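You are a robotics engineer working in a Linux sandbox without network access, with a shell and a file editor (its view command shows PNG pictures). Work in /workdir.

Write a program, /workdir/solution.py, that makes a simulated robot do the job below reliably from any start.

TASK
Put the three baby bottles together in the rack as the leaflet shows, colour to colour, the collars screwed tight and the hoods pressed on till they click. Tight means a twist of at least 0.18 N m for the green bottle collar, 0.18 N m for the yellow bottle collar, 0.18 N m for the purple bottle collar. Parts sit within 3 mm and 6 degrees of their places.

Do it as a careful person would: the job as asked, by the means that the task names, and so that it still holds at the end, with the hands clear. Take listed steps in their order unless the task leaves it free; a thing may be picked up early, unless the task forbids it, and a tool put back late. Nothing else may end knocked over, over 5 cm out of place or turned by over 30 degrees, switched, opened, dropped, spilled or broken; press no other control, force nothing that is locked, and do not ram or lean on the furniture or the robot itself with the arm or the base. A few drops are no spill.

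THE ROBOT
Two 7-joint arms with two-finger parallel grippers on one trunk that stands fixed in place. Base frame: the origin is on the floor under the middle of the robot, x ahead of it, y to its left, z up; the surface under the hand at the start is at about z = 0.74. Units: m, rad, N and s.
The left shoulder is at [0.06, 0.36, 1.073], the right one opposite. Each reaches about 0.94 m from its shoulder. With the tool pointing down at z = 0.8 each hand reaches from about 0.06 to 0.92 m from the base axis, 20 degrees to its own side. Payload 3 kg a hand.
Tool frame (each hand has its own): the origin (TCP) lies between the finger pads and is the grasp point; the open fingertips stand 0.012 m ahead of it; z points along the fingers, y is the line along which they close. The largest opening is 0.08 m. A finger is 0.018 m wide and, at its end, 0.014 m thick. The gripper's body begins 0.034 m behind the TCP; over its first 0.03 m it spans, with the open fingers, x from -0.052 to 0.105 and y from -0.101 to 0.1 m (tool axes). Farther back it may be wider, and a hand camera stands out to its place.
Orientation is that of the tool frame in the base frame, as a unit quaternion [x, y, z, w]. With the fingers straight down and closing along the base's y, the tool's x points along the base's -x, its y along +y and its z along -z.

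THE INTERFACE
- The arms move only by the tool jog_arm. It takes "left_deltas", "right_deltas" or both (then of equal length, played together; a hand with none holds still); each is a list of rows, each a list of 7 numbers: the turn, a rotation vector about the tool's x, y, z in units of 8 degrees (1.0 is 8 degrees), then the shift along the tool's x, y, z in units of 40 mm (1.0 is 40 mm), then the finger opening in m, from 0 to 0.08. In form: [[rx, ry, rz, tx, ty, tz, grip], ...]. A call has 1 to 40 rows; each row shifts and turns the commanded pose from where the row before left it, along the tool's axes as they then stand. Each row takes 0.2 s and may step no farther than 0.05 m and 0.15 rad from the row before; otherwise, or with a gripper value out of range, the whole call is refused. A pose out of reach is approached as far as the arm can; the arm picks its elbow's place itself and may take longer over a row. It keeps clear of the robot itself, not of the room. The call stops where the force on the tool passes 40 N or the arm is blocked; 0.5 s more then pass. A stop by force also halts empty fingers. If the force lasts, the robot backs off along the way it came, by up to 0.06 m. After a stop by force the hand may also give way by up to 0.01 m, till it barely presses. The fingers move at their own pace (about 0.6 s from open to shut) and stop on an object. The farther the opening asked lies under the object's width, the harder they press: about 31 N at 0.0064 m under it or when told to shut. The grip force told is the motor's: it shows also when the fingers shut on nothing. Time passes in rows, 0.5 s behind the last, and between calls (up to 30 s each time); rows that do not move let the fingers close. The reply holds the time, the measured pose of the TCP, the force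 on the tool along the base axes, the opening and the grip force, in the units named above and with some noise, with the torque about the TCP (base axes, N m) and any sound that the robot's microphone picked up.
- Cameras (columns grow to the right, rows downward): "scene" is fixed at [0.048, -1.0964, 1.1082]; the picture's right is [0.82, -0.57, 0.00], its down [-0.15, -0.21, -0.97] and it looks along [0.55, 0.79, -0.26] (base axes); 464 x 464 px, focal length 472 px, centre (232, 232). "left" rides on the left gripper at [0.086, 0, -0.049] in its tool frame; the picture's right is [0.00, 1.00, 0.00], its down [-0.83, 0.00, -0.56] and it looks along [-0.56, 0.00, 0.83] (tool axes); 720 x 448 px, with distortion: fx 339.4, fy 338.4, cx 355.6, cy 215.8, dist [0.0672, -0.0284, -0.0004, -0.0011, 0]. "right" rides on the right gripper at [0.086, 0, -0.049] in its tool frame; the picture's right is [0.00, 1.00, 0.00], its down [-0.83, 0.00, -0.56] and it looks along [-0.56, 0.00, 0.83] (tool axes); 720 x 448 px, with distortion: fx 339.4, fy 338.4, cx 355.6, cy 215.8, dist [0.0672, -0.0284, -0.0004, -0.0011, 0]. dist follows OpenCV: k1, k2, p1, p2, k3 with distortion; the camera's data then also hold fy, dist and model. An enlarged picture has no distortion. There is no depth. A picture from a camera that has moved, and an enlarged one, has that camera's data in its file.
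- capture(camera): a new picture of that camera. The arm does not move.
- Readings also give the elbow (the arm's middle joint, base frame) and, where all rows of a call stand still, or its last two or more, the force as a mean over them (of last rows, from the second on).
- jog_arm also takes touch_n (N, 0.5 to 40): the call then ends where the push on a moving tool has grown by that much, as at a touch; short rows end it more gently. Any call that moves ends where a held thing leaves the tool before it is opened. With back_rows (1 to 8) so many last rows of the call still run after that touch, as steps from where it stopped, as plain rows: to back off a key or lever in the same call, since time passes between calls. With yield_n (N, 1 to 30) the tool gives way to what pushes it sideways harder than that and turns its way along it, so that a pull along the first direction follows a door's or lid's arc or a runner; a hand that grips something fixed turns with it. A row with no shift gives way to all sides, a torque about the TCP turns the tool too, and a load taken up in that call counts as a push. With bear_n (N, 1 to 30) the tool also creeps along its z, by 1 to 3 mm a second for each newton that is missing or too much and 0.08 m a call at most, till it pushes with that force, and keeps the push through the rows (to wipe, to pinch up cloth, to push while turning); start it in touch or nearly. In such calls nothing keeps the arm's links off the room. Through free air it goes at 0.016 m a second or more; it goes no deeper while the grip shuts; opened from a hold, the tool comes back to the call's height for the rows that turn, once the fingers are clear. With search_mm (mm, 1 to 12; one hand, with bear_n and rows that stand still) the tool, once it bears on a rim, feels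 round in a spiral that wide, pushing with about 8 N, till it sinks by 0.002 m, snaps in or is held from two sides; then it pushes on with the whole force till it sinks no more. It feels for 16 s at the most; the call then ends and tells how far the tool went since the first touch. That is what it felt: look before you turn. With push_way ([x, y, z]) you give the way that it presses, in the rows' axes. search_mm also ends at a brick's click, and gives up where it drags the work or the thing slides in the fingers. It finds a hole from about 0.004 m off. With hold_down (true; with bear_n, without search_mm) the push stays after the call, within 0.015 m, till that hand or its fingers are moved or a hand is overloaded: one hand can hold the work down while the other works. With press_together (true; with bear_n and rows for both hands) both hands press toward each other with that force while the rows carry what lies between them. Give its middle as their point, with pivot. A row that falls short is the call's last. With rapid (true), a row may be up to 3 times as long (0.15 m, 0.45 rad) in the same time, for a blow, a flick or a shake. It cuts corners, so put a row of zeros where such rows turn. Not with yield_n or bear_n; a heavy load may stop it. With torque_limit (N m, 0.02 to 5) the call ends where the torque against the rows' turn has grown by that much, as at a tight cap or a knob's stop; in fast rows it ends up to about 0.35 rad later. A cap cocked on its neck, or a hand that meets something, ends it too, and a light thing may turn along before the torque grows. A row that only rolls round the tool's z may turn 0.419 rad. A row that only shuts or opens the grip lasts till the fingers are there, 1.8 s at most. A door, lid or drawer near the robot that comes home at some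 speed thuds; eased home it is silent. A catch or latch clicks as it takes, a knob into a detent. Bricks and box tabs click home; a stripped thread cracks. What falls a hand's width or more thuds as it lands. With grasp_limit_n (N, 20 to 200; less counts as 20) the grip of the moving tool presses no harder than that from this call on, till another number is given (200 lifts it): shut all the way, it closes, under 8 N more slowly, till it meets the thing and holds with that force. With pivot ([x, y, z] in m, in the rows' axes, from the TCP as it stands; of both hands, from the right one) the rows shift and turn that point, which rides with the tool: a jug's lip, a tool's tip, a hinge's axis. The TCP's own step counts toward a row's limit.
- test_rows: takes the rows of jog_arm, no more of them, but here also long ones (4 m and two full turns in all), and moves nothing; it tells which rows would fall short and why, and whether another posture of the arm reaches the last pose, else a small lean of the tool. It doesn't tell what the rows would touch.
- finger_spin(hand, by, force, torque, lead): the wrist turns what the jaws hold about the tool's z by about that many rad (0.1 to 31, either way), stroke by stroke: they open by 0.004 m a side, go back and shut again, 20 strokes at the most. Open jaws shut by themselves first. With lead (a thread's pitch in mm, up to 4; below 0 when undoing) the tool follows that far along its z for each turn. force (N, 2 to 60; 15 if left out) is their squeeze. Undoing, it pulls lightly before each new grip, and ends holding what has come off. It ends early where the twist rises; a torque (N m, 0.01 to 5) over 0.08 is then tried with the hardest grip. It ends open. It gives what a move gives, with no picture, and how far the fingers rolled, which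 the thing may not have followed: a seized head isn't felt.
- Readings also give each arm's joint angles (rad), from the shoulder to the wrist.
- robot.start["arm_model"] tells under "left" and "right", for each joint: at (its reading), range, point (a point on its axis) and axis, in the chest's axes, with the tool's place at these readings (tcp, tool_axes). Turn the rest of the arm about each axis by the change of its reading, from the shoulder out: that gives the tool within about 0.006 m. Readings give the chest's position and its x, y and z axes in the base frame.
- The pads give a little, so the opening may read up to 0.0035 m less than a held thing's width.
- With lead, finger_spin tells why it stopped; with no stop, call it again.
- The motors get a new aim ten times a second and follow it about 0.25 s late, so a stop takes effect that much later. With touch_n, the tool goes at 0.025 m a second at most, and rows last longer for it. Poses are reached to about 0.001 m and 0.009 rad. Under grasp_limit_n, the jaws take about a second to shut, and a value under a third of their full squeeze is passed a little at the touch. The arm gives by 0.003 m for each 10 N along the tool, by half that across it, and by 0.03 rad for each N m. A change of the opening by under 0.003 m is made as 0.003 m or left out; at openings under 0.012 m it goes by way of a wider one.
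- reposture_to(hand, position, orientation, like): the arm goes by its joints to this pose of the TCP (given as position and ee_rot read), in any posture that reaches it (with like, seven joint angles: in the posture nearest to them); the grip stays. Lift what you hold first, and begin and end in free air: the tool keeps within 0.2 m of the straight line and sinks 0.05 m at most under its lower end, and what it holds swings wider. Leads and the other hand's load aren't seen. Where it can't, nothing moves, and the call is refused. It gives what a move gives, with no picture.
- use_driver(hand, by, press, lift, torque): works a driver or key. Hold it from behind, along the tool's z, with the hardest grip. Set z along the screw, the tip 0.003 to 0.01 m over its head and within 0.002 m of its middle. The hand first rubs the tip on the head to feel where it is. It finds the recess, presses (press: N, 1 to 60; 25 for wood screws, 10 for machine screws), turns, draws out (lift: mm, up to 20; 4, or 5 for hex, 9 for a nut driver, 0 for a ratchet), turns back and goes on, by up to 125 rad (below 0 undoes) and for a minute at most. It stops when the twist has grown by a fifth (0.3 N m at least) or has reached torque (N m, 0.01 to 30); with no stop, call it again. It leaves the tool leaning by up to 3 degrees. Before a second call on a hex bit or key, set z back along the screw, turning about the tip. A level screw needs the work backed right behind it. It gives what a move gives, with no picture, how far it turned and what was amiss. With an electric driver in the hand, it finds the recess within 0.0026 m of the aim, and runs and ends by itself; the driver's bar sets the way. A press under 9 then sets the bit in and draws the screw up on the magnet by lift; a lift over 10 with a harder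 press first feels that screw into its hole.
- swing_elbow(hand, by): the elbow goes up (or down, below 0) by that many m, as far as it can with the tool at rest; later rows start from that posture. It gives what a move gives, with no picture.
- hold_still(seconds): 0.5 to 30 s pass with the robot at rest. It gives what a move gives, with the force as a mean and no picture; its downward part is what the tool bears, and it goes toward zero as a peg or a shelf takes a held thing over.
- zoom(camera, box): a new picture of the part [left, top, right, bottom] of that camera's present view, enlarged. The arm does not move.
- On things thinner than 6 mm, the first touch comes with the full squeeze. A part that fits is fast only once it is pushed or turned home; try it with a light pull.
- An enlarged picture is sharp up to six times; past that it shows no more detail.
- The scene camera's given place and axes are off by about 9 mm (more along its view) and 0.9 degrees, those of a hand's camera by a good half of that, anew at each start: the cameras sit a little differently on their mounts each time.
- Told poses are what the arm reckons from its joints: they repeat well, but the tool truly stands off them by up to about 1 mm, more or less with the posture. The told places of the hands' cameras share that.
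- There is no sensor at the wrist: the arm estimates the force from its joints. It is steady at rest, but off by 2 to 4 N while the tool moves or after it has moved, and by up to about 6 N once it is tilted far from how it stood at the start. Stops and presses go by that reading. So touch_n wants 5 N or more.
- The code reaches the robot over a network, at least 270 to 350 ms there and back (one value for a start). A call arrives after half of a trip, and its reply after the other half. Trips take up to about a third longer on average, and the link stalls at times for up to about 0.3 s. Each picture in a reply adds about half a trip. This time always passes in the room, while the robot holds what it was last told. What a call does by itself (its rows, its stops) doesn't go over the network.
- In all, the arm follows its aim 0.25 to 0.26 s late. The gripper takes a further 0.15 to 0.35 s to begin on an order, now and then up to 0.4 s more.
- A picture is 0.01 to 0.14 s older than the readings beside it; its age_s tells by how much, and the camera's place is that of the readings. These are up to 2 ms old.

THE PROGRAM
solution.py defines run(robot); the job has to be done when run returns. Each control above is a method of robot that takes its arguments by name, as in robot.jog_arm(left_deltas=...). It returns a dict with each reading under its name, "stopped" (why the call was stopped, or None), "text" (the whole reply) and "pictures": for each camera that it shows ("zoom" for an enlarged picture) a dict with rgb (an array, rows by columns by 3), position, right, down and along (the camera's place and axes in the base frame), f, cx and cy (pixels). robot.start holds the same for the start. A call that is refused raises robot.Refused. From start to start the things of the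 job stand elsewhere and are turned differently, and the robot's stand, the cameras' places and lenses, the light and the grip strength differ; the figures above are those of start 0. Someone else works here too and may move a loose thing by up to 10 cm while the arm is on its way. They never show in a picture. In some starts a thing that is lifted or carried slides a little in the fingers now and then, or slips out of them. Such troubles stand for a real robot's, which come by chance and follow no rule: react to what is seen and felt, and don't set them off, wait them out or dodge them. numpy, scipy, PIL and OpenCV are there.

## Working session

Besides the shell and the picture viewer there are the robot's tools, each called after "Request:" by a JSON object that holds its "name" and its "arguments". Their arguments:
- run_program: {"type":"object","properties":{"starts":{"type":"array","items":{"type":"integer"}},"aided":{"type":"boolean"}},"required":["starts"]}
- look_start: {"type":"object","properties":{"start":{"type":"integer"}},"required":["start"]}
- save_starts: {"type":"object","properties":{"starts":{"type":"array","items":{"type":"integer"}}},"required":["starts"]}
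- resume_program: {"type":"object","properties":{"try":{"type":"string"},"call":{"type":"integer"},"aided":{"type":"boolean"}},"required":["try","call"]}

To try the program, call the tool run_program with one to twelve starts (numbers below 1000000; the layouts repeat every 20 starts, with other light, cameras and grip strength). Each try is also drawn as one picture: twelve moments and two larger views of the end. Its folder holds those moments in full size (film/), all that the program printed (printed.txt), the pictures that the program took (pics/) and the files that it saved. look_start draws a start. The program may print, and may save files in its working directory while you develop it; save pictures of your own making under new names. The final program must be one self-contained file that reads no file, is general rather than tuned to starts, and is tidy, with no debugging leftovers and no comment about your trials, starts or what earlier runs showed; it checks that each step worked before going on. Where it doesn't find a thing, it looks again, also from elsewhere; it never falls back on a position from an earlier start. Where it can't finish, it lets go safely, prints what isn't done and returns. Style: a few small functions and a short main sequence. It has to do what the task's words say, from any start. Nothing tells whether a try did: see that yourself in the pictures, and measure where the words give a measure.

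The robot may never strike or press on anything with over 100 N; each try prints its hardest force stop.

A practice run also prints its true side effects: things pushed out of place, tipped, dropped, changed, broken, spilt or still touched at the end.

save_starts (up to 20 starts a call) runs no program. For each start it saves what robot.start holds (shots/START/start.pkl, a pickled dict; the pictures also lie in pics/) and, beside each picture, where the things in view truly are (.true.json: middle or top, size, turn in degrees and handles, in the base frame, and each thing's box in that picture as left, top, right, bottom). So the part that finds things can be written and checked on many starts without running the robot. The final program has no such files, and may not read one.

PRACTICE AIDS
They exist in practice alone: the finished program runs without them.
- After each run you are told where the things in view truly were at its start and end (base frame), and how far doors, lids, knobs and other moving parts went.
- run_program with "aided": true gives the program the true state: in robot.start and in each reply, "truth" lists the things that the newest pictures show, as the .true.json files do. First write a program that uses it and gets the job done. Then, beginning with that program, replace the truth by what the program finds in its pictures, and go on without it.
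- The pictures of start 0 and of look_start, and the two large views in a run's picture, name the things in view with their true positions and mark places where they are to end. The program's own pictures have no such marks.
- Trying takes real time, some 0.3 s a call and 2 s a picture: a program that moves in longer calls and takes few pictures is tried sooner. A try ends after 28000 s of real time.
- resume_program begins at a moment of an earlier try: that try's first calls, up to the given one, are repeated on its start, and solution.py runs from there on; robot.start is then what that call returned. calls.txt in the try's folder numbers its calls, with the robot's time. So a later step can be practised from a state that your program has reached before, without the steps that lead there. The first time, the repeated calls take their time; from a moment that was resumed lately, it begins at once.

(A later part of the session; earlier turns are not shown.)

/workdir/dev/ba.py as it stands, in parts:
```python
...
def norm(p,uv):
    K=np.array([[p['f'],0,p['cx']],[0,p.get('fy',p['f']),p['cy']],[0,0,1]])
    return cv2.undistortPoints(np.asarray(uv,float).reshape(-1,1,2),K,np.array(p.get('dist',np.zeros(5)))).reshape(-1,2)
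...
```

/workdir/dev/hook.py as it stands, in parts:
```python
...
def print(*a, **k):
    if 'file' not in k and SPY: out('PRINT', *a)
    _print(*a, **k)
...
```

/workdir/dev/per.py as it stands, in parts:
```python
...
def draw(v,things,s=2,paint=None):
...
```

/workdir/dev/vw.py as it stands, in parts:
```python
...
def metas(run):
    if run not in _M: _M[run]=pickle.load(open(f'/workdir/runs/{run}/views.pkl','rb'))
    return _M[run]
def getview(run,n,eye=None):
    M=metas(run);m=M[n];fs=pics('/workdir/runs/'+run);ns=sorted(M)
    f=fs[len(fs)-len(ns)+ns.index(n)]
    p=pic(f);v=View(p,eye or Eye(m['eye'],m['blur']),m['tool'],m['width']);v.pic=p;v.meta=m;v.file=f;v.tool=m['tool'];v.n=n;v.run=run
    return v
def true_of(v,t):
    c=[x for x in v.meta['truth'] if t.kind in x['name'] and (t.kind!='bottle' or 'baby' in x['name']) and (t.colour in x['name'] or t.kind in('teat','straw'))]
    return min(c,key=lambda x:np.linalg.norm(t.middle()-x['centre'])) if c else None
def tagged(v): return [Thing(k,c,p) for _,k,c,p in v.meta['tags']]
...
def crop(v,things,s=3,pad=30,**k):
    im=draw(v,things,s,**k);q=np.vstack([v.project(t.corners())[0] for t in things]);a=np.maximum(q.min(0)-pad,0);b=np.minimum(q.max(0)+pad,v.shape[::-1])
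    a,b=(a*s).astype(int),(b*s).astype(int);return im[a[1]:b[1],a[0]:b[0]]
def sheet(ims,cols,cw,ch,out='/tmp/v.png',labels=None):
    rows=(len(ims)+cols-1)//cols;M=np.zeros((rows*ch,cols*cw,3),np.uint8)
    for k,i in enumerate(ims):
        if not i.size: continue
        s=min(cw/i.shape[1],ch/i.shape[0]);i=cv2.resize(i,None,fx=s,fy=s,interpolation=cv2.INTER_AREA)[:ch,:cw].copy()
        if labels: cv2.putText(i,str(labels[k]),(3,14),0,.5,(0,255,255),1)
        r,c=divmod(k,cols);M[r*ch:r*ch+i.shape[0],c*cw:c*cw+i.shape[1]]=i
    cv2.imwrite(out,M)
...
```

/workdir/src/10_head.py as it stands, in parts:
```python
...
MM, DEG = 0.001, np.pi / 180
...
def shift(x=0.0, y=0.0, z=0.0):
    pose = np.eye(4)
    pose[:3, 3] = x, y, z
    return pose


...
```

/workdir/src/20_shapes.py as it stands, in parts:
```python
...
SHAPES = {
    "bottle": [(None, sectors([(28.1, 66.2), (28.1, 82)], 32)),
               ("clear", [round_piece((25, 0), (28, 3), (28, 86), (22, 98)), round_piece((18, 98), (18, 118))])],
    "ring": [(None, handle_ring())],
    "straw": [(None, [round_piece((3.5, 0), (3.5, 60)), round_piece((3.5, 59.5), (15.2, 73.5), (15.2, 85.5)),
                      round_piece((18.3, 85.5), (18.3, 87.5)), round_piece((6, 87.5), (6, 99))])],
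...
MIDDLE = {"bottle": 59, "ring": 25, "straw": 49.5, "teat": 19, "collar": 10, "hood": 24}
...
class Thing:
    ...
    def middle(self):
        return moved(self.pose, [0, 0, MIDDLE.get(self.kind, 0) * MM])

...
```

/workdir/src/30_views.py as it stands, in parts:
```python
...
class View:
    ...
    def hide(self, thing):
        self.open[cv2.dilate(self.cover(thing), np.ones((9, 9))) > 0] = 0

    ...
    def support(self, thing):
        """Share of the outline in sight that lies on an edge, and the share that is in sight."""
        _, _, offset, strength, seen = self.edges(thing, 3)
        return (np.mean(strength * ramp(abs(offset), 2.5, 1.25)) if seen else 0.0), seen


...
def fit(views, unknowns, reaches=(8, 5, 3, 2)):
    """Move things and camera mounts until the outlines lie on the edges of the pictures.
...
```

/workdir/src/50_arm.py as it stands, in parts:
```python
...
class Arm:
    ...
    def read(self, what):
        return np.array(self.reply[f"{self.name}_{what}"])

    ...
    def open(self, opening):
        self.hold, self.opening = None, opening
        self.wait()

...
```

```bash
cd /workdir && grep -n -m1 "green collar" runs/030_start97/log.txt; awk '/follow green collar/{p=1} p&&n<22{print;n++}' runs/030_start97/log.txt | cut -c1-250; echo; grep -E "green bottle" runs/030_start97/log.txt | cut -c1-220; echo ----74; awk '/picked purple ring/{p=1} p&&n<16{print;n++}' runs/030_start74/log.txt | cut -c1-220; echo ----79;  awk '/picked beige/{p=1} p&&n<26{print;n++}' runs/030_start79/log.txt | cut -c1-220
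```

```text
104:[359 669s] follow green collar [ 546.5 -127.8  750. ] sup 1.00 seen 0.99 pic 359 err [0.5 0.2 0. ] tilt 0.0/0
[359 669s] follow green collar [ 546.5 -127.8  750. ] sup 1.00 seen 0.99 pic 359 err [0.5 0.2 0. ] tilt 0.0/0
[363 676s] picked green collar  right [ 546.1 -127.8  756.9] [89.9 -0.   0.2] slant 0 open 66 cost 0.5 w 47.1
[368 682s] grip green collar [-0. -0. -0.] lean -0.0 sup 1.00/1.00 pic 368 err [ 0.4 -0.5  0.1] tilt 0.3/0 | before err [ 0.4 -0.5  0.1] tilt 0.3/0 [15.3  0.2  0.1]
[368 682s] aim beige teat off [-0.1 -0.1  0. ] sup 0.97 seen 0.83 pic 368 err [ 0.9 -0.4  0. ] tilt 0.0/0 | load err [ 0.4 -0.5  0.1] tilt 0.3/0
[371 688s] entry [-0.2 -0.8 -3.4] F [ 0.9 -2.  -0.3]
[372 696s] depth [-0.2  0.1  0.1] F [ 0.7 -2.8  7.2]
[376 701s] inspect green collar off [-0.  -0.7  0. ] sup 0.44 seen 0.99 pic 376 err [ 0.9 -0.3  0. ] tilt 0.0/0
[382 720s] stroke green turned 305 [] left 4.5 [ 743.  -125.3  882.4] [-0.8  0.9 10.7] w 41.1
[391 738s] stroke green turned 304 [] left 1.9 [ 742.8 -125.1  879. ] [-0.4 -1.1 11.2] w 41.3
[400 756s] stroke green turned 304 [] left 0.0 [ 743.  -124.3  875.4] [-0.7 -2.6 14.1] w 41.3
[412 772s] PRINT Trouble: the green collar can't be gripped to turn it
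[418 781s] picked green collar  right [ 742.6 -126.6  880.8] [14.9  0.   0.1] slant 0 open 66 cost 0.5 w 0.0
[421 787s] PRINT Trouble: the jaws didn't get hold of the green collar
[438 828s] follow yellow collar [777.5 -10.2 750. ] sup 0.03 seen 0.99 pic 438 err [-22.5   3.8   0. ] tilt 0.0/0
[438 828s] PRINT Trouble: the yellow collar isn't where it was
[439 834s] PRINT Trouble: there is no way to take the green collar
[439 834s] PRINT Trouble: there is no way to take the green collar
[442 840s] follow yellow collar [801.3 -15.4 750. ] sup 1.00 seen 0.99 pic 442 err [ 1.3 -1.4  0. ] tilt 0.0/0
[446 848s] picked yellow collar  left [800.4 -13.9 757. ] [-60.   24.8  -0.1] slant 25 open 66 cost 1.2 w 46.9
[450 857s] passed yellow collar  left [578.8  60.5 756.7] [-0.  23.1 -0.2] slant 25 open 66 cost 1.2 w 46.9
[454 860s] follow yellow collar [578.2  60.4 750. ] sup 1.00 seen 0.99 pic 454 err [1.2 0.4 0. ] tilt 0.0/0
[458 871s] follow yellow collar [577.8  59.5 750. ] sup 1.00 seen 0.99 pic 458 err [ 0.8 -0.5  0. ] tilt 0.0/0

[33 94s] follow green bottle [722.6  79.  799. ] sup 0.91 seen 1.00 pic 33 err [0.6 0.  0. ] tilt 0.0/0
[37 102s] picked green bottle  right [722.1  79.4 852.7] [30.   0.2 -0.3] slant 0 open 60 cost 0.9 w 35.4
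[41 106s] PRINT Trouble: the green bottle left the fingers
[52 127s] follow green bottle [724.6  -1.9 799. ] sup 0.88 seen 1.00 pic 52 err [ 0.6 -0.9  0. ] tilt 0.0/0
[56 134s] picked green bottle  right [724.8  -1.7 852.4] [-22.6   0.2   0. ] slant 0 open 60 cost 0.5 w 34.8
[61 139s] grip green bottle [-0.  -0.   0.6] lean 0.0 sup 0.70/0.77 pic 61 err [ 0.5 -0.5 -0.7] tilt 0.5/0 | before err [ 0.5 -0.5 -0.1] tilt 0.5/0 [-0.2 -0.2 -0.2]
[69 150s] inspect green bottle off [-0.1  0.   0. ] sup 0.76 seen 1.00 pic 69 err [ 0.1 -0.4  0. ] tilt 0.0/0
[122 232s] aim green bottle off [0.5 1.2 0. ] sup 0.58 seen 0.35 pic 122 err [0.7 0.8 0. ] tilt 0.0/0 | load err [-0.2  0.5  0.4] tilt 0.2/0 yaw 89.6/-91.0
[198 371s] aim green bottle off [0. 0. 0.] sup 0.45 seen 0.28 pic 198 err [ 0.1 -0.4  0. ] tilt 0.0/0 | load err [-0.   0.2 -0.5] tilt 0.4/0
[677 1272s] PRINT Not done: the green bottle, from its collar on
----74
[195 379s] picked purple ring  left [736.8 227.4 790.4] [-19.3   0.2   0. ] slant 0 open 72 cost 0.3 w 50.8
[199 386s]   STOP stopped in row 7 (left hand): touch [] {'touch_n': 6} [0.5215, 0.0798, 0.7903] [-0.2, -0.9, 0.7] 0.0508
[199 386s] passed purple ring  left [521.5  79.8 790.3] [-30.1  -0.    0.1] slant 0 open 72 cost 0.3 w 50.8
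[202 390s] follow purple ring [507.   75.1 765. ] sup 0.12 seen 1.00 pic 202 err [ -9.    4.1 -56. ] tilt 0.0/1 yaw 149.3/150.0
[203 393s] PRINT Trouble: the purple ring clings to a finger
[206 397s]   STOP stopped in row 8 (left hand): touch [] {'touch_n': 6} [0.5201, 0.08, 0.7903] [-0.5, -1.0, 3.4] 0.0511
[206 397s] passed purple ring  left [520.1  80.  790.3] [-30.1   0.3  -0.2] slant 0 open 72 cost 0.3 w 51.1
[209 400s] follow purple ring [519.2  80.4 765. ] sup 0.00 seen 1.00 pic 209 err [  3.2   9.4 -56. ] tilt 0.0/1 yaw 150.0/150.0
[210 403s] PRINT Trouble: the purple ring clings to a finger
[213 408s]   STOP stopped in row 8 (left hand): touch [] {'touch_n': 6} [0.5202, 0.0794, 0.7906] [0.8, -0.7, 0.6] 0.0511
[213 408s] passed purple ring  left [520.2  79.4 790.6] [-30.1   0.6   0.1] slant 0 open 72 cost 0.3 w 51.1
[216 411s] follow purple ring [520.3  79.4 765. ] sup 0.00 seen 1.00 pic 216 err [  3.3   8.4 -56. ] tilt 0.0/1 yaw 150.0/150.0
[217 414s] PRINT Trouble: the purple ring clings to a finger
[220 418s]   STOP stopped in row 7 (left hand): touch [] {'touch_n': 6} [0.52, 0.0802, 0.7904] [0.4, -0.3, 0.2] 0.0514
[220 418s] passed purple ring  left [520.   80.2 790.4] [-30.1   0.2  -0.2] slant 0 open 72 cost 0.3 w 51.4
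[223 422s] follow purple ring [519.7  80.3 765. ] sup 0.00 seen 1.00 pic 223 err [  3.7   9.3 -56. ] tilt 0.0/0 yaw 150.0/150.0
----79
[40 113s] picked beige teat  left [616.8 -26.9 755.7] [-14.9  -0.    0.3] slant 0 open 52 cost 1.4 w 23.7
[44 120s]   STOP stopped in row 8 (left hand): touch [] {'touch_n': 6} [0.3198, -0.0998, 0.7555] [-0.7, 1.6, 1.1] 0.0231
[44 120s] passed beige teat  left [319.8 -99.8 755.5] [-60.   -0.3  -0. ] slant -0 open 52 cost 1.4 w 23.1
[47 124s] follow beige teat [320.1 -99.4 759. ] sup 0.87 seen 0.99 pic 47 err [0.1 0.6 0. ] tilt 0.0/0
[51 135s] follow green bottle [584. 101. 799.] sup 0.81 seen 1.00 pic 51 err [ 1. -1.  0.] tilt 0.0/0
[55 142s] picked green bottle  right [584.4 100.6 852.6] [-14.9  -0.    0.3] slant 0 open 60 cost 0.5 w 35.7
[60 147s] grip green bottle [-0.   0.   0.7] lean -0.0 sup 0.57/0.70 pic 60 err [ 0.9 -0.2 -0.5] tilt 0.4/0 | before err [ 0.9 -0.2  0.2] tilt 0.4/0 [-0.2  0.3  0. ]
[60 147s] aim None rack off [ 0.7 -0.1  0. ] sup 0.88 seen 0.51 pic 60  | load err [ 0.9 -0.2  0.2] tilt 0.4/0
[63 151s] entry [ 0.7 -0.2 -3.2] F [1.1 0.  1.8]
[64 154s] depth [-0.8  0.4  0.1] F [-0.5 -2.8  7.6]
[68 159s] inspect green bottle off [ 0.5 -0.3  0. ] sup 0.68 seen 1.00 pic 68 err [ 0.7 -0.5  0. ] tilt 0.0/0
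[72 170s] follow yellow bottle [577.8 392.8 799. ] sup 0.74 seen 1.00 pic 72 err [-0.2  0.8  0. ] tilt 0.0/0
[76 177s] picked yellow bottle  left [577.5 392.7 852. ] [-22.7   0.1  -0.1] slant 0 open 60 cost 0.4 w 35.2
[80 186s]   STOP stopped in row 7 (left hand): touch [] {'touch_n': 6} [0.5603, 0.1203, 0.8526] [-0.7, 0.9, 2.0] 0.0352
[80 186s] passed yellow bottle  left [560.3 120.3 852.6] [30.3  0.1  0.1] slant 0 open 60 cost 0.4 w 35.2
[83 190s] follow yellow bottle [560.3 121.4 799. ] sup 0.78 seen 1.00 pic 83 err [-0.7  0.4 -0. ] tilt 0.0/0
[87 200s] follow yellow bottle [561.1 120.8 799. ] sup 0.78 seen 1.00 pic 87 err [ 0.1 -0.2 -0. ] tilt 0.0/0
[91 208s] picked yellow bottle  right [560.7 120.7 853. ] [45.2  0.  -0. ] slant 0 open 60 cost 0.5 w 35.4
[96 214s] grip yellow bottle [-0.  -0.  -0.4] lean -0.0 sup 0.48/0.67 pic 96 err [-0.2  0.2  0.5] tilt 0.2/0 | before err [-0.2  0.2  0.1] tilt 0.2/0 [-0.   0.2  0. ]
[96 214s] aim None rack off [ 0.9 -0.1  0. ] sup 0.72 seen 0.85 pic 96  | load err [-0.2  0.2  0.1] tilt 0.2/0
[99 218s] entry [ 0.3  0.7 -4.2] F [-0.8  0.4  1.3]
[100 222s]   STOP stopped in row 11 (right hand): touch [] {'touch_n': 10} [0.5409, -0.1504, 0.8609] [-0.1, -0.3, 2.4] 0.0354
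[100 222s] depth [-0.4  0.7  0.1] F [-0.1 -0.3  2.4]
[103 225s] inspect yellow bottle off [ 0.3 -0.7  0. ] sup 0.53 seen 1.00 pic 103 err [0.3 0.2 0. ] tilt 0.0/0
[106 230s] follow purple bottle [586.1 241.4 799. ] sup 0.91 seen 1.00 pic 106 err [0.1 0.4 0. ] tilt 0.0/0
[110 238s] picked purple bottle  right [586.5 241.5 853. ] [52.7 -0.1  0.4] slant 0 open 60 cost 1.3 w 34.8
```

```bash
cd /workdir && grep -n -B8 -m2 "doesn't sit" runs/030_start79/log.txt | cut -c1-220; grep -E "inspect beige|purple collar|yellow" runs/030_start79/log.txt | tail -22 | cut -c1-200; python - <<'E'
exec(open('/workdir/dev/vw.py').read())
ims=[];L=[]
M=metas('030_start79');n79=[n for n in sorted(M) if any(t[0]=='inspect' and t[1]=='teat' for t in M[n]['tags'])]
M=metas('030_start97');print([n for n in sorted(M) if 370<n<440])
for run,n in [('030_start74',202),('030_start74',209),('030_start79',n79[0]),('030_start79',n79[2])]+[('030_start97',n) for n in sorted(M) if 370<n<430][:2]:
    v=getview(run,n);ims.append(draw(v,tagged(v),1));L.append(f'{run} {n}')
    if '97' in run: print(n,[(x['name'],x['centre'],x.get('tilt')) for x in v.meta['truth'] if 'green' in x['name']])
sheet(ims,2,720,448,labels=L)
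E
```

```text
85-[273 515s] entry [ 0.4  0.3 -3.8] F [ 0.7 -1.5  1.7]
86-[274 521s]   STOP stopped in row 25 (right hand): touch [] {'touch_n': 10} [0.5369, -0.0254, 0.893] [1.9, -0.8, 4.3] 0.0231
87-[274 521s] depth [-0.9  0.1 -8.6] F [ 1.9 -0.8  4.3]
88-[275 525s]   STOP stopped in row 16 (right hand): touch [] {'touch_n': 10} [0.537, -0.0243, 0.8918] [0.1, -1.4, 6.0] 0.0237
89-[275 525s] depth [-1.1 -1.  -7.4] F [ 0.1 -1.4  6. ]
90-[277 528s] entry [ 1.  -0.2 -3.6] F [ 0.4 -1.4  1.2]
91-[278 536s] depth [-1.5  0.   0.2] F [-0.2 -3.6  8.8]
92-[282 541s] inspect beige teat off [ 4.3 -0.9  0. ] sup 0.82 seen 0.99 pic 282 err [ 0.5 -0.2 -0. ] tilt 0.0/0
93:[282 541s] PRINT Trouble: the beige teat doesn't sit in its place
94-[289 554s] picked beige teat  right [536.6 -25.3 884.5] [90.2 -0.   0. ] slant 0 open 52 cost 1.2 w 24.7
95-[291 557s] entry [ 0.2 -0.4 -3.1] F [ 0.3 -0.2  1. ]
96-[292 563s]   STOP stopped in row 26 (right hand): touch [] {'touch_n': 10} [0.5379, -0.0261, 0.8913] [0.3, -1.5, 0.4] 0.0261
97-[292 563s] depth [-1.7  0.8 -6.8] F [ 0.3 -1.5  0.4]
98-[293 568s] depth [-0.5 -0.6  1.3] F [ 1.8 -2.6  5.7]
99-[297 572s] inspect beige teat off [ 3.5  0.4 -0. ] sup 0.78 seen 0.99 pic 297 err [-0.2  0.1 -0. ] tilt 0.0/0
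100:[297 572s] PRINT Trouble: the beige teat doesn't sit in its place
[230 445s] aim yellow bottle off [0. 0. 0.] sup 0.45 seen 0.14 pic 230 err [0.3 0.2 0. ] tilt 0.0/0 | load err [ 1.   0.4 -0.8] tilt 0.2/0
[282 541s] inspect beige teat off [ 4.3 -0.9  0. ] sup 0.82 seen 0.99 pic 282 err [ 0.5 -0.2 -0. ] tilt 0.0/0
[297 572s] inspect beige teat off [ 3.5  0.4 -0. ] sup 0.78 seen 0.99 pic 297 err [-0.2  0.1 -0. ] tilt 0.0/0
[310 600s] inspect beige teat off [ 4.   0.3 -0. ] sup 0.83 seen 0.99 pic 310 err [ 0.3 -0.  -0. ] tilt 0.0/0
[325 630s] inspect beige teat off [2.9 0.3 0. ] sup 0.78 seen 0.99 pic 325 err [ 0.2 -0.  -0. ] tilt 0.0/0
[339 659s] inspect beige teat off [ 3.7 -0.1 -0. ] sup 0.83 seen 0.99 pic 339 err [-0.  -0.5 -0. ] tilt 0.0/0
[359 696s] inspect beige teat off [-0.6  0.4  0. ] sup 0.77 seen 0.99 pic 359 err [ 0.4 -0.1  0. ] tilt 0.0/0
[378 728s] inspect beige teat off [-0.1  0.1  0. ] sup 0.86 seen 0.99 pic 378 err [ 0.4 -0.6 -0. ] tilt 0.0/0
[402 775s] inspect beige teat off [4.6 0.3 0. ] sup 0.83 seen 0.99 pic 402 err [ 0.3 -0.1 -0. ] tilt 0.0/0
[417 806s] inspect beige teat off [3.9 0.6 0. ] sup 0.78 seen 0.99 pic 417 err [-0.3  0.3 -0. ] tilt 0.0/0
[431 836s] inspect beige teat off [4.3 1.  0. ] sup 0.82 seen 0.99 pic 431 err [ 0.  -0.3 -0. ] tilt 0.0/0
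[450 877s] inspect beige teat off [4.4 0.6 0. ] sup 0.76 seen 0.99 pic 450 err [ 0.1  0.2 -0. ] tilt 0.0/0
[464 906s] inspect beige teat off [ 5.  -0.3  0. ] sup 0.85 seen 0.99 pic 464 err [ 0.7 -0.7 -0. ] tilt 0.0/0
[480 940s] inspect beige teat off [3.7 0.9 0. ] sup 0.75 seen 0.99 pic 480 err [-0.5 -0.4 -0. ] tilt 0.0/0
[495 970s] inspect beige teat off [4.2 0.6 0. ] sup 0.83 seen 0.99 pic 495 err [-0.   0.2 -0. ] tilt 0.0/0
[509 1000s] inspect beige teat off [3.6 0.5 0. ] sup 0.78 seen 0.99 pic 509 err [ 0.3  0.2 -0. ] tilt 0.0/0
[524 1030s] inspect beige teat off [3.8 0.2 0. ] sup 0.85 seen 0.99 pic 524 err [ 0.6 -0.2 -0. ] tilt 0.0/0
[609 1188s] follow purple collar [ 354.  -195.6  750. ] sup 0.99 seen 0.99 pic 609 
[613 1196s] picked purple collar  right [ 353.7 -195.8  757.1] [90.   0.4  0.2] slant 0 open 66 cost 0.5 w 46.5
[618 1202s] grip purple collar [-0.  -0.  -0.2] lean 0.0 sup 0.94/1.00 pic 618  | before  [15.3  0.6 -0.4]
[625 1219s] inspect purple collar off [-1.5  0.   0. ] sup 0.43 seen 0.99 pic 625 
[843 1622s] PRINT Not done: the yellow bottle, from its collar on
[376, 424, 426, 428, 430, 432, 434, 438]
376 [('green banded baby bottle', [0.741, -0.126, 0.807], 0), ('green handle ring', [0.741, -0.126, 0.827], 0), ('green bottle collar', [0.741, -0.126, 0.869], 0), ('green bottle hood', [0.535, -0.335, 0.764], 0)]
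424 [('green banded baby bottle', [0.754, -0.113, 0.813], 21), ('green handle ring', [0.759, -0.107, 0.831], 21), ('green bottle collar', [0.769, -0.099, 0.864], 21), ('green bottle hood', [0.535, -0.335, 0.764], 0)]
```

View /tmp/v.png

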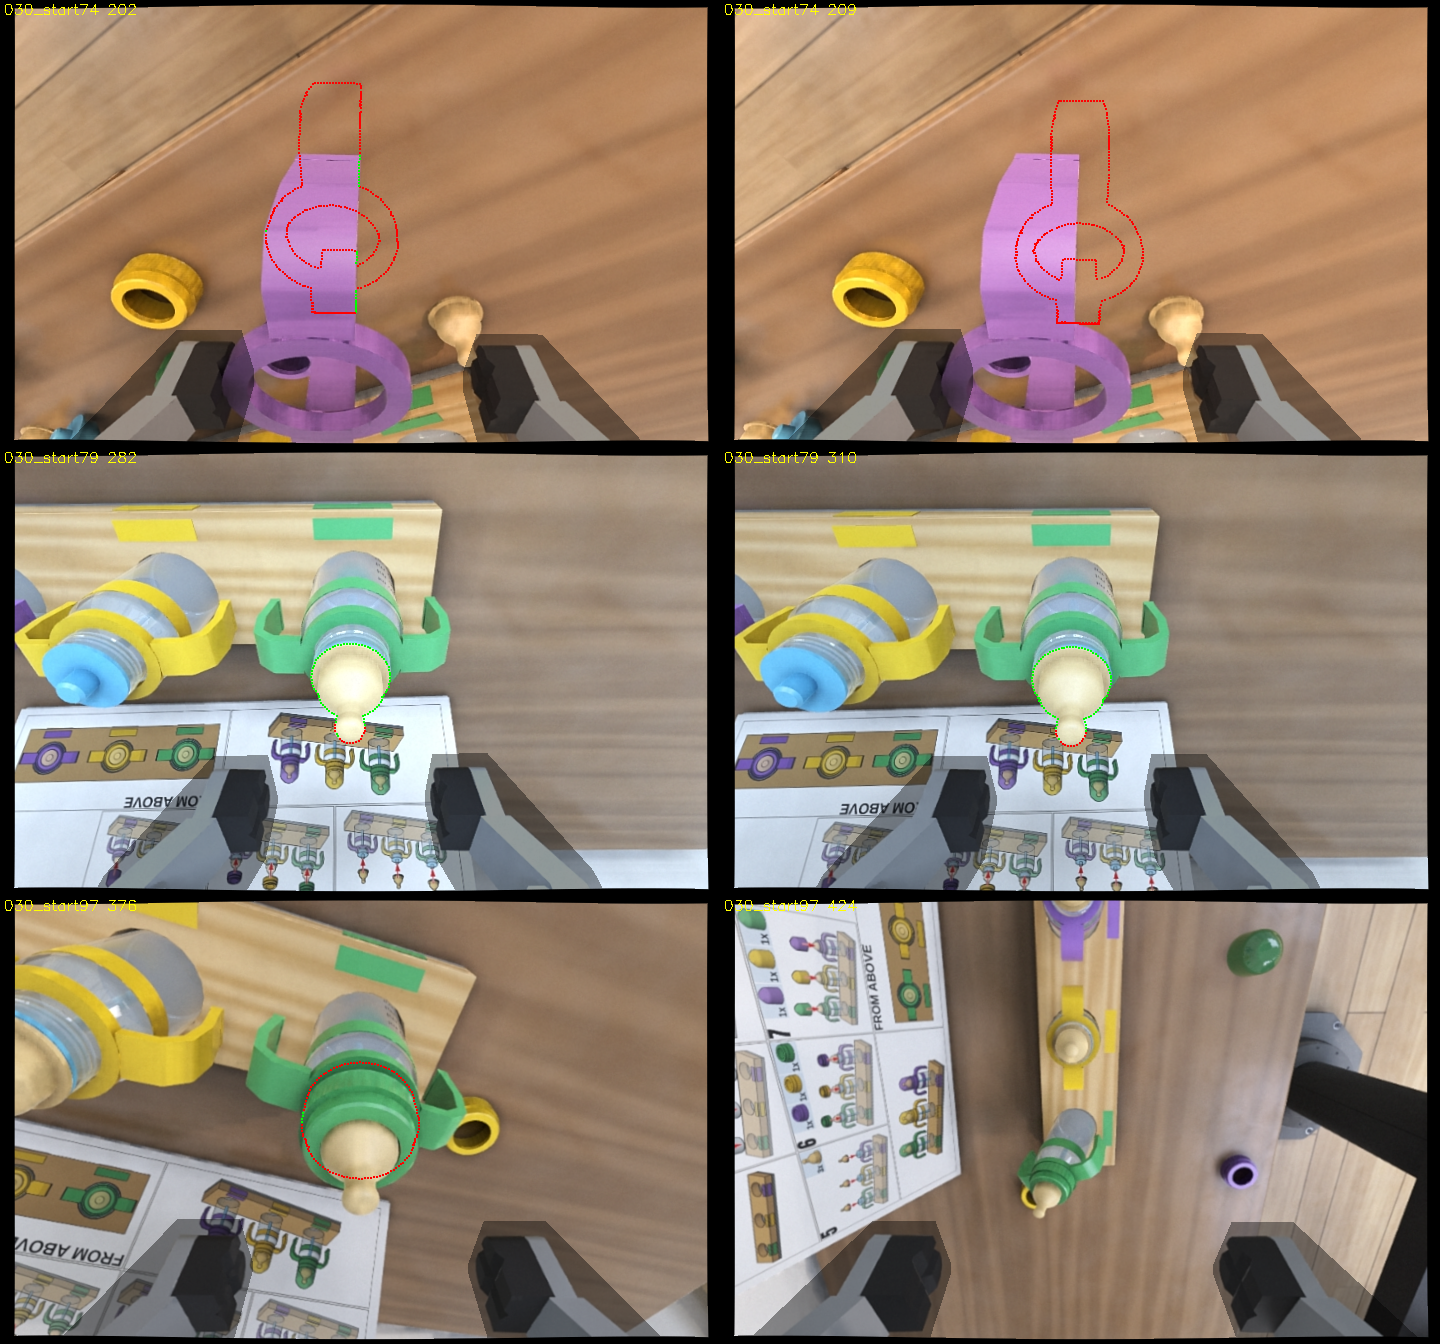

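```bash
cd /workdir && sed -n 398,422p runs/030_start97/calls.txt | tr '\n' ';'; echo; ls runs/030_start97/ runs/030_start97/film; grep -E "(aim|inspect) (blue|green)" runs/030_start79/log.txt | head -8 | cut -c1-200; grep -h "picked .* ring" runs/0{26,29,30}*/log.txt | awk '{print $NF}' | sort -n | tr '\n' ' '; echo; for r in runs/030*; do echo $r $(grep -h "stroke" $r/log.txt | awk '{print $NF}' | tr '\n' ' '); done; grep -h "stroke.*turned [0-9][0-9] " runs/030*/log.txt | cut -c1-150
```

```text
398 749.7 s jog_arm;399 751.4 s jog_arm;400 756.0 s jog_arm;401 757.1 s jog_arm;402 758.1 s jog_arm;403 759.5 s jog_arm;404 761.5 s jog_arm;405 762.5 s jog_arm;406 763.8 s jog_arm;407 765.9 s jog_arm;408 766.9 s jog_arm;409 768.0 s jog_arm;410 769.0 s jog_arm;411 770.9 s jog_arm;412 772.5 s jog_arm;413 773.0 s test_rows;414 774.6 s jog_arm;415 775.9 s jog_arm;416 778.3 s jog_arm;417 779.6 s jog_arm;418 781.4 s jog_arm;419 782.5 s jog_arm;420 785.2 s jog_arm;421 786.9 s jog_arm;422 790.5 s jog_arm;
runs/030_start97/:
calls.txt
film
film.png
log.txt
pics
printed.txt
solution.py
views.pkl

runs/030_start97/film:
00_0s.png
01_44s.png
02_99s.png
03_142s.png
04_200s.png
05_281s.png
06_440s.png
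07_610s.png
08_756s.png
09_885s.png
10_1090s.png
11_1272s.png
[68 159s] inspect green bottle off [ 0.5 -0.3  0. ] sup 0.68 seen 1.00 pic 68 err [ 0.7 -0.5  0. ] tilt 0.0/0
[135 277s] aim green bottle off [-0.6  0.3  0. ] sup 0.71 seen 0.46 pic 135 err [ 0.1 -0.1  0. ] tilt 0.0/0 | load err [ 0.5  0.  -0.6] tilt 0.2/0 yaw -89.8/90.0
[142 288s] inspect green ring off [-1.1 -0.5  0. ] sup 0.82 seen 1.00 pic 142 err [0.5 0.2 0. ] tilt 0.0/0 yaw -90.5/89.0
[194 376s] aim green bottle off [0. 0. 0.] sup 0.00 seen 0.00 pic 194 err [0.7 0.5 0. ] tilt 0.0/0 | load err [-0.9 -0.5  0.5] tilt 0.2/2
[202 390s] inspect blue straw off [ 0.4 -0.9 -0. ] sup 0.46 seen 0.80 pic 202 err [ 1.  -1.2 -0. ] tilt 0.0/0
[238 459s] inspect blue straw off [-0.9  0.5  0. ] sup 0.39 seen 0.93 pic 238 err [-0.7 -0.2  0. ] tilt 0.0/0
[258 492s] inspect blue straw off [-0.7 -0.8 -0. ] sup 0.45 seen 0.78 pic 258 err [-0.5 -0.9 -0. ] tilt 0.0/0
[270 511s] aim blue straw off [-5.6  0.6  0. ] sup 0.35 seen 0.89 pic 270 err [-4.6 -0.6 -0. ] tilt 0.0/0 | load err [ 0.1  0.5 -0. ] tilt 0.2/0
5.9 49.5 50.7 50.7 50.8 50.8 50.8 50.8 50.8 50.8 50.9 50.9 50.9 50.9 50.9 50.9 50.9 50.9 50.9 50.9 50.9 50.9 50.9 51.0 51.0 51.0 51.0 51.0 51.0 51.0 51.0 51.0 51.0 51.0 51.0 51.0 51.0 51.0 51.0 51.0 51.0 51.0 51.0 51.0 51.0 51.0 51.1 51.1 51.1 51.1 51.1 51.1 51.1 51.1 51.1 51.1 51.1 51.1 51.1 51.1 51.1 51.1 51.1 51.1 51.1 51.1 51.1 51.1 51.1 51.1 51.1 51.1 51.1 51.1 51.1 51.1 51.2 51.2 51.2 51.2 51.2 51.2 51.2 51.3 51.7 51.8 
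runs/030_start62 41.8 41.1 41.1 41.1 42.2 41.4 41.1 41.1 41.8 41.8 41.8 41.1
runs/030_start68 41.4 41.9 42.1 42.2 41.3 41.0 41.0 41.1 41.0 41.0 41.0 41.1 41.9 41.3
runs/030_start70 42.2 41.1 41.1 41.5 42.2 41.8 41.8 41.5 41.1 40.8 41.1 41.1 42.2 41.1
runs/030_start74 41.6 42.0 42.0 41.3 42.0 41.6 40.9 40.9 42.0 41.3 42.0 42.0 41.6 40.9 42.0 41.3
runs/030_start75 40.9 41.2 41.2 41.2 42.1 42.1 41.4 41.4 40.9 41.2 41.2 41.6 40.9 40.9 41.2 41.2
runs/030_start79 42.0 42.1 42.1 41.5
runs/030_start84 41.8 41.8 41.3 41.0 41.8 41.3 40.8 41.0 41.6 41.8 41.8 41.6
runs/030_start97 41.1 41.3 41.3 41.8 42.1 41.3 41.8 42.1 41.7 41.1 41.3 42.1 41.3
[430 796s] stroke green turned 84 [33. 53. 50. 52. 47. 43. 42.] left 0.0 [693.8  24.7 875.2] [-7.7 -6.7 21.7] w 41.1
[506 928s] stroke yellow turned 84 [45. 47. 25. 27. 73. 58. 51.] left 0.0 [ 693.4 -100.2  875.6] [-7.5 -3.9 21.7] w 41.1
[580 1061s] stroke purple turned 84 [19. 42. 40. 25. 41. 47. 43.] left 0.0 [ 694.9 -224.5  875.5] [-6.5  0.  21.9] w 41.1
[540 952s] stroke green turned 84 [32. 34. 36. 37. 28. 45. 39.] left 0.0 [691.9 -25.4 874.4] [-3.5 -8.3 22.7] w 42.2
[617 1095s] stroke yellow turned 84 [40. 38. 26. 39. 36. 37. 34.] left 0.0 [ 691.6 -149.9  874.6] [-6.6 -6.5 20.8] w 41.1
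[693 1236s] stroke purple turned 84 [16. 14. 26. 29. 14. 24. 11.] left 0.0 [ 693.2 -274.3  874.4] [-3.  -1.5 20.5] w 41.1
[721 1281s] stroke purple turned 84 [24. 41. 30. 33. 22. 31. 25.] left 0.0 [ 693.5 -273.2  874.7] [-5.2  0.4 21.4] w 41.3
[420 813s] stroke green turned 84 [24. 35. 16. 45. 29. 47. 34.] left 0.0 [641.3 -73.  875.5] [-3.4 -2.3 22.6] w 41.5
[492 957s] stroke yellow turned 84 [71. 39. 33. 63. 76. 62. 60.] left 0.0 [ 642.5 -199.2  875.5] [-9.8 -5.1 23.3] w 41.5
[566 1096s] stroke purple turned 84 [14. 18. 19. 30. 37. 34. 32.] left 0.0 [ 642.9 -323.7  875. ] [-2.5 -0.9 17.5] w 41.1
[592 1138s] stroke purple turned 84 [46. 34. 23. 40. 48. 35. 27.] left 0.0 [ 642.3 -323.3  875.5] [-5.8 -2.1 21.1] w 41.1
[515 954s] stroke green turned 85 [37. 19. 35. 15. 60. 41.  3.] left 0.0 [742.   24.5 874.3] [-5.3 -3.4 21.2] w 41.3
[593 1098s] stroke yellow turned 85 [37. 29. 18. 37. 17.  7. 27.] left 0.0 [ 742.8 -100.5  874.3] [-2.7 -1.  22.8] w 40.9
[621 1142s] stroke yellow turned 84 [16. 42. 46. 39. 11. 14. 22.] left 0.0 [742.2 -99.1 874.7] [-2.5 -0.7 22. ] w 41.3
[697 1282s] stroke purple turned 85 [24. 15. 19. 23. 18. 20.  1.] left 0.0 [ 742.8 -225.5  874.4] [-4.2  0.  21.7] w 40.9
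[723 1326s] stroke purple turned 84 [24. 26. 32. 31. 39. 40. 28.] left 0.0 [ 742.7 -223.1  874.5] [-2.   2.7 23.1] w 41.3
[431 793s] stroke green turned 84 [21. 27. 33. 16. 21. 30. 31.] left 0.0 [ 643.  -125.6  874. ] [-2.4 -1.2 20.6] w 41.2
[458 835s] stroke green turned 84 [20. 14. 28. 16. 23. 28. 23.] left 0.0 [ 643.1 -126.3  873.7] [-2.1 -2.5 23.6] w 42.1
[485 878s] stroke green turned 84 [36. 25. 19. 26. 30. 39. 22.] left 0.0 [ 643.2 -124.8  874. ] [-2.3  0.6 21.3] w 41.4
[560 1014s] stroke yellow turned 84 [34. 24. 71. 54. 62. 32. 34.] left 0.0 [ 642.2 -251.4  874.3] [-8.1 -5.9 23.7] w 41.6
[632 1152s] stroke purple turned 84 [31. 33. 23. 38. 28. 38. 42.] left 0.0 [ 641.9 -375.2  874.1] [-3.4 -3.9 20.2] w 41.2
[666 1296s] stroke purple turned 84 [11. 32. 62. 63. 55. 51. 53.] left 0.0 [ 541.4 -274.3  874.6] [-7.  -3.4 22.7] w 41.5
[483 877s] stroke green turned 84 [65. 49. 56. 74. 51. 43. 44.] left 0.0 [691.4 -73.5 874.9] [-4.6 -0.4 22.4] w 41.0
[558 1013s] stroke yellow turned 84 [72. 66. 59. 76. 61. 62. 74.] left 0.0 [ 692.  -198.   875.1] [-9.4 -3.8 23.9] w 41.0
[632 1149s] stroke purple turned 84 [35. 56. 60. 48. 58. 49. 64.] left 0.0 [ 692.6 -323.7  875. ] [-6.6 -0.1 21.9] w 41.6
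[516 980s] stroke yellow turned 84 [48. 56. 47. 17. 37. 66. 63.] left 0.0 [ 743.8 -252.6  874.9] [-8.9 -5.9 21.8] w 41.8
[590 1124s] stroke purple turned 84 [17.  2. 23. 19. 24. 33. 34.] left 0.0 [ 743.6 -374.9  874.3] [-0.5 -0.5 22.8] w 41.3
[618 1170s] stroke purple turned 84 [ 9. 32. 30. 39. 46. 36. 54.] left 0.0 [ 742.2 -378.   874.5] [-2.8 -6.8 22.7] w 41.3
```

```bash
cd /workdir && cat > /tmp/t.py <<'E'
exec(open('/workdir/dev/vw.py').read())
SHAPES['seated straw']=[(None,SHAPES['straw'][0][1][2:])];MIDDLE['seated straw']=49.5
ims=[];L=[]
for run in sorted(r[14:] for r in glob.glob('/workdir/runs/0[23][90]_start*') if r[14:17]!='020'):
    M=metas(run)
    for n in sorted(M):
        for tag,kind,colour,pose in M[n]['tags']:
            if kind=='straw' and tag in('aim','inspect'):
                v=getview(run,n)
                if tag=='aim' and v.meta['load']: v.hide(Thing(*v.meta['load']))
                t=Thing(kind,colour,pose);x=true_of(v,t)
                if not x: continue
                seat=min(v.meta['seats'].values(),key=lambda s:np.linalg.norm(s[:2,3]-pose[:2,3]))
                s=Thing('seated straw',colour,seat@shift(z=.0325));e0=(s.middle()-x['centre'])[:2]*1000
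                fit([v],{s:(shift(*s.middle()),np.array([4*MM,4*MM,0,0,0,0]))},(14,8,4,2))
                e1=(t.middle()-x['centre'])[:2]*1000;e2=(s.middle()-x['centre'])[:2]*1000
                print(run[4:],n,tag,'seat %4.1f full %4.1f seated %4.1f'%tuple(map(np.linalg.norm,(e0,e1,e2))),'sup %.2f %.2f'%v.support(s))
                if np.linalg.norm(e1)>2 or np.linalg.norm(e2)>2 or v.support(s)[0]<.7: ims.append(crop(v,[s],pad=40));L.append(f'{run[4:]} {n}')
sheet(ims[:12],4,360,300,labels=L)
E
python /tmp/t.py | column -c 200
```

```text
bash: column: command not found
```

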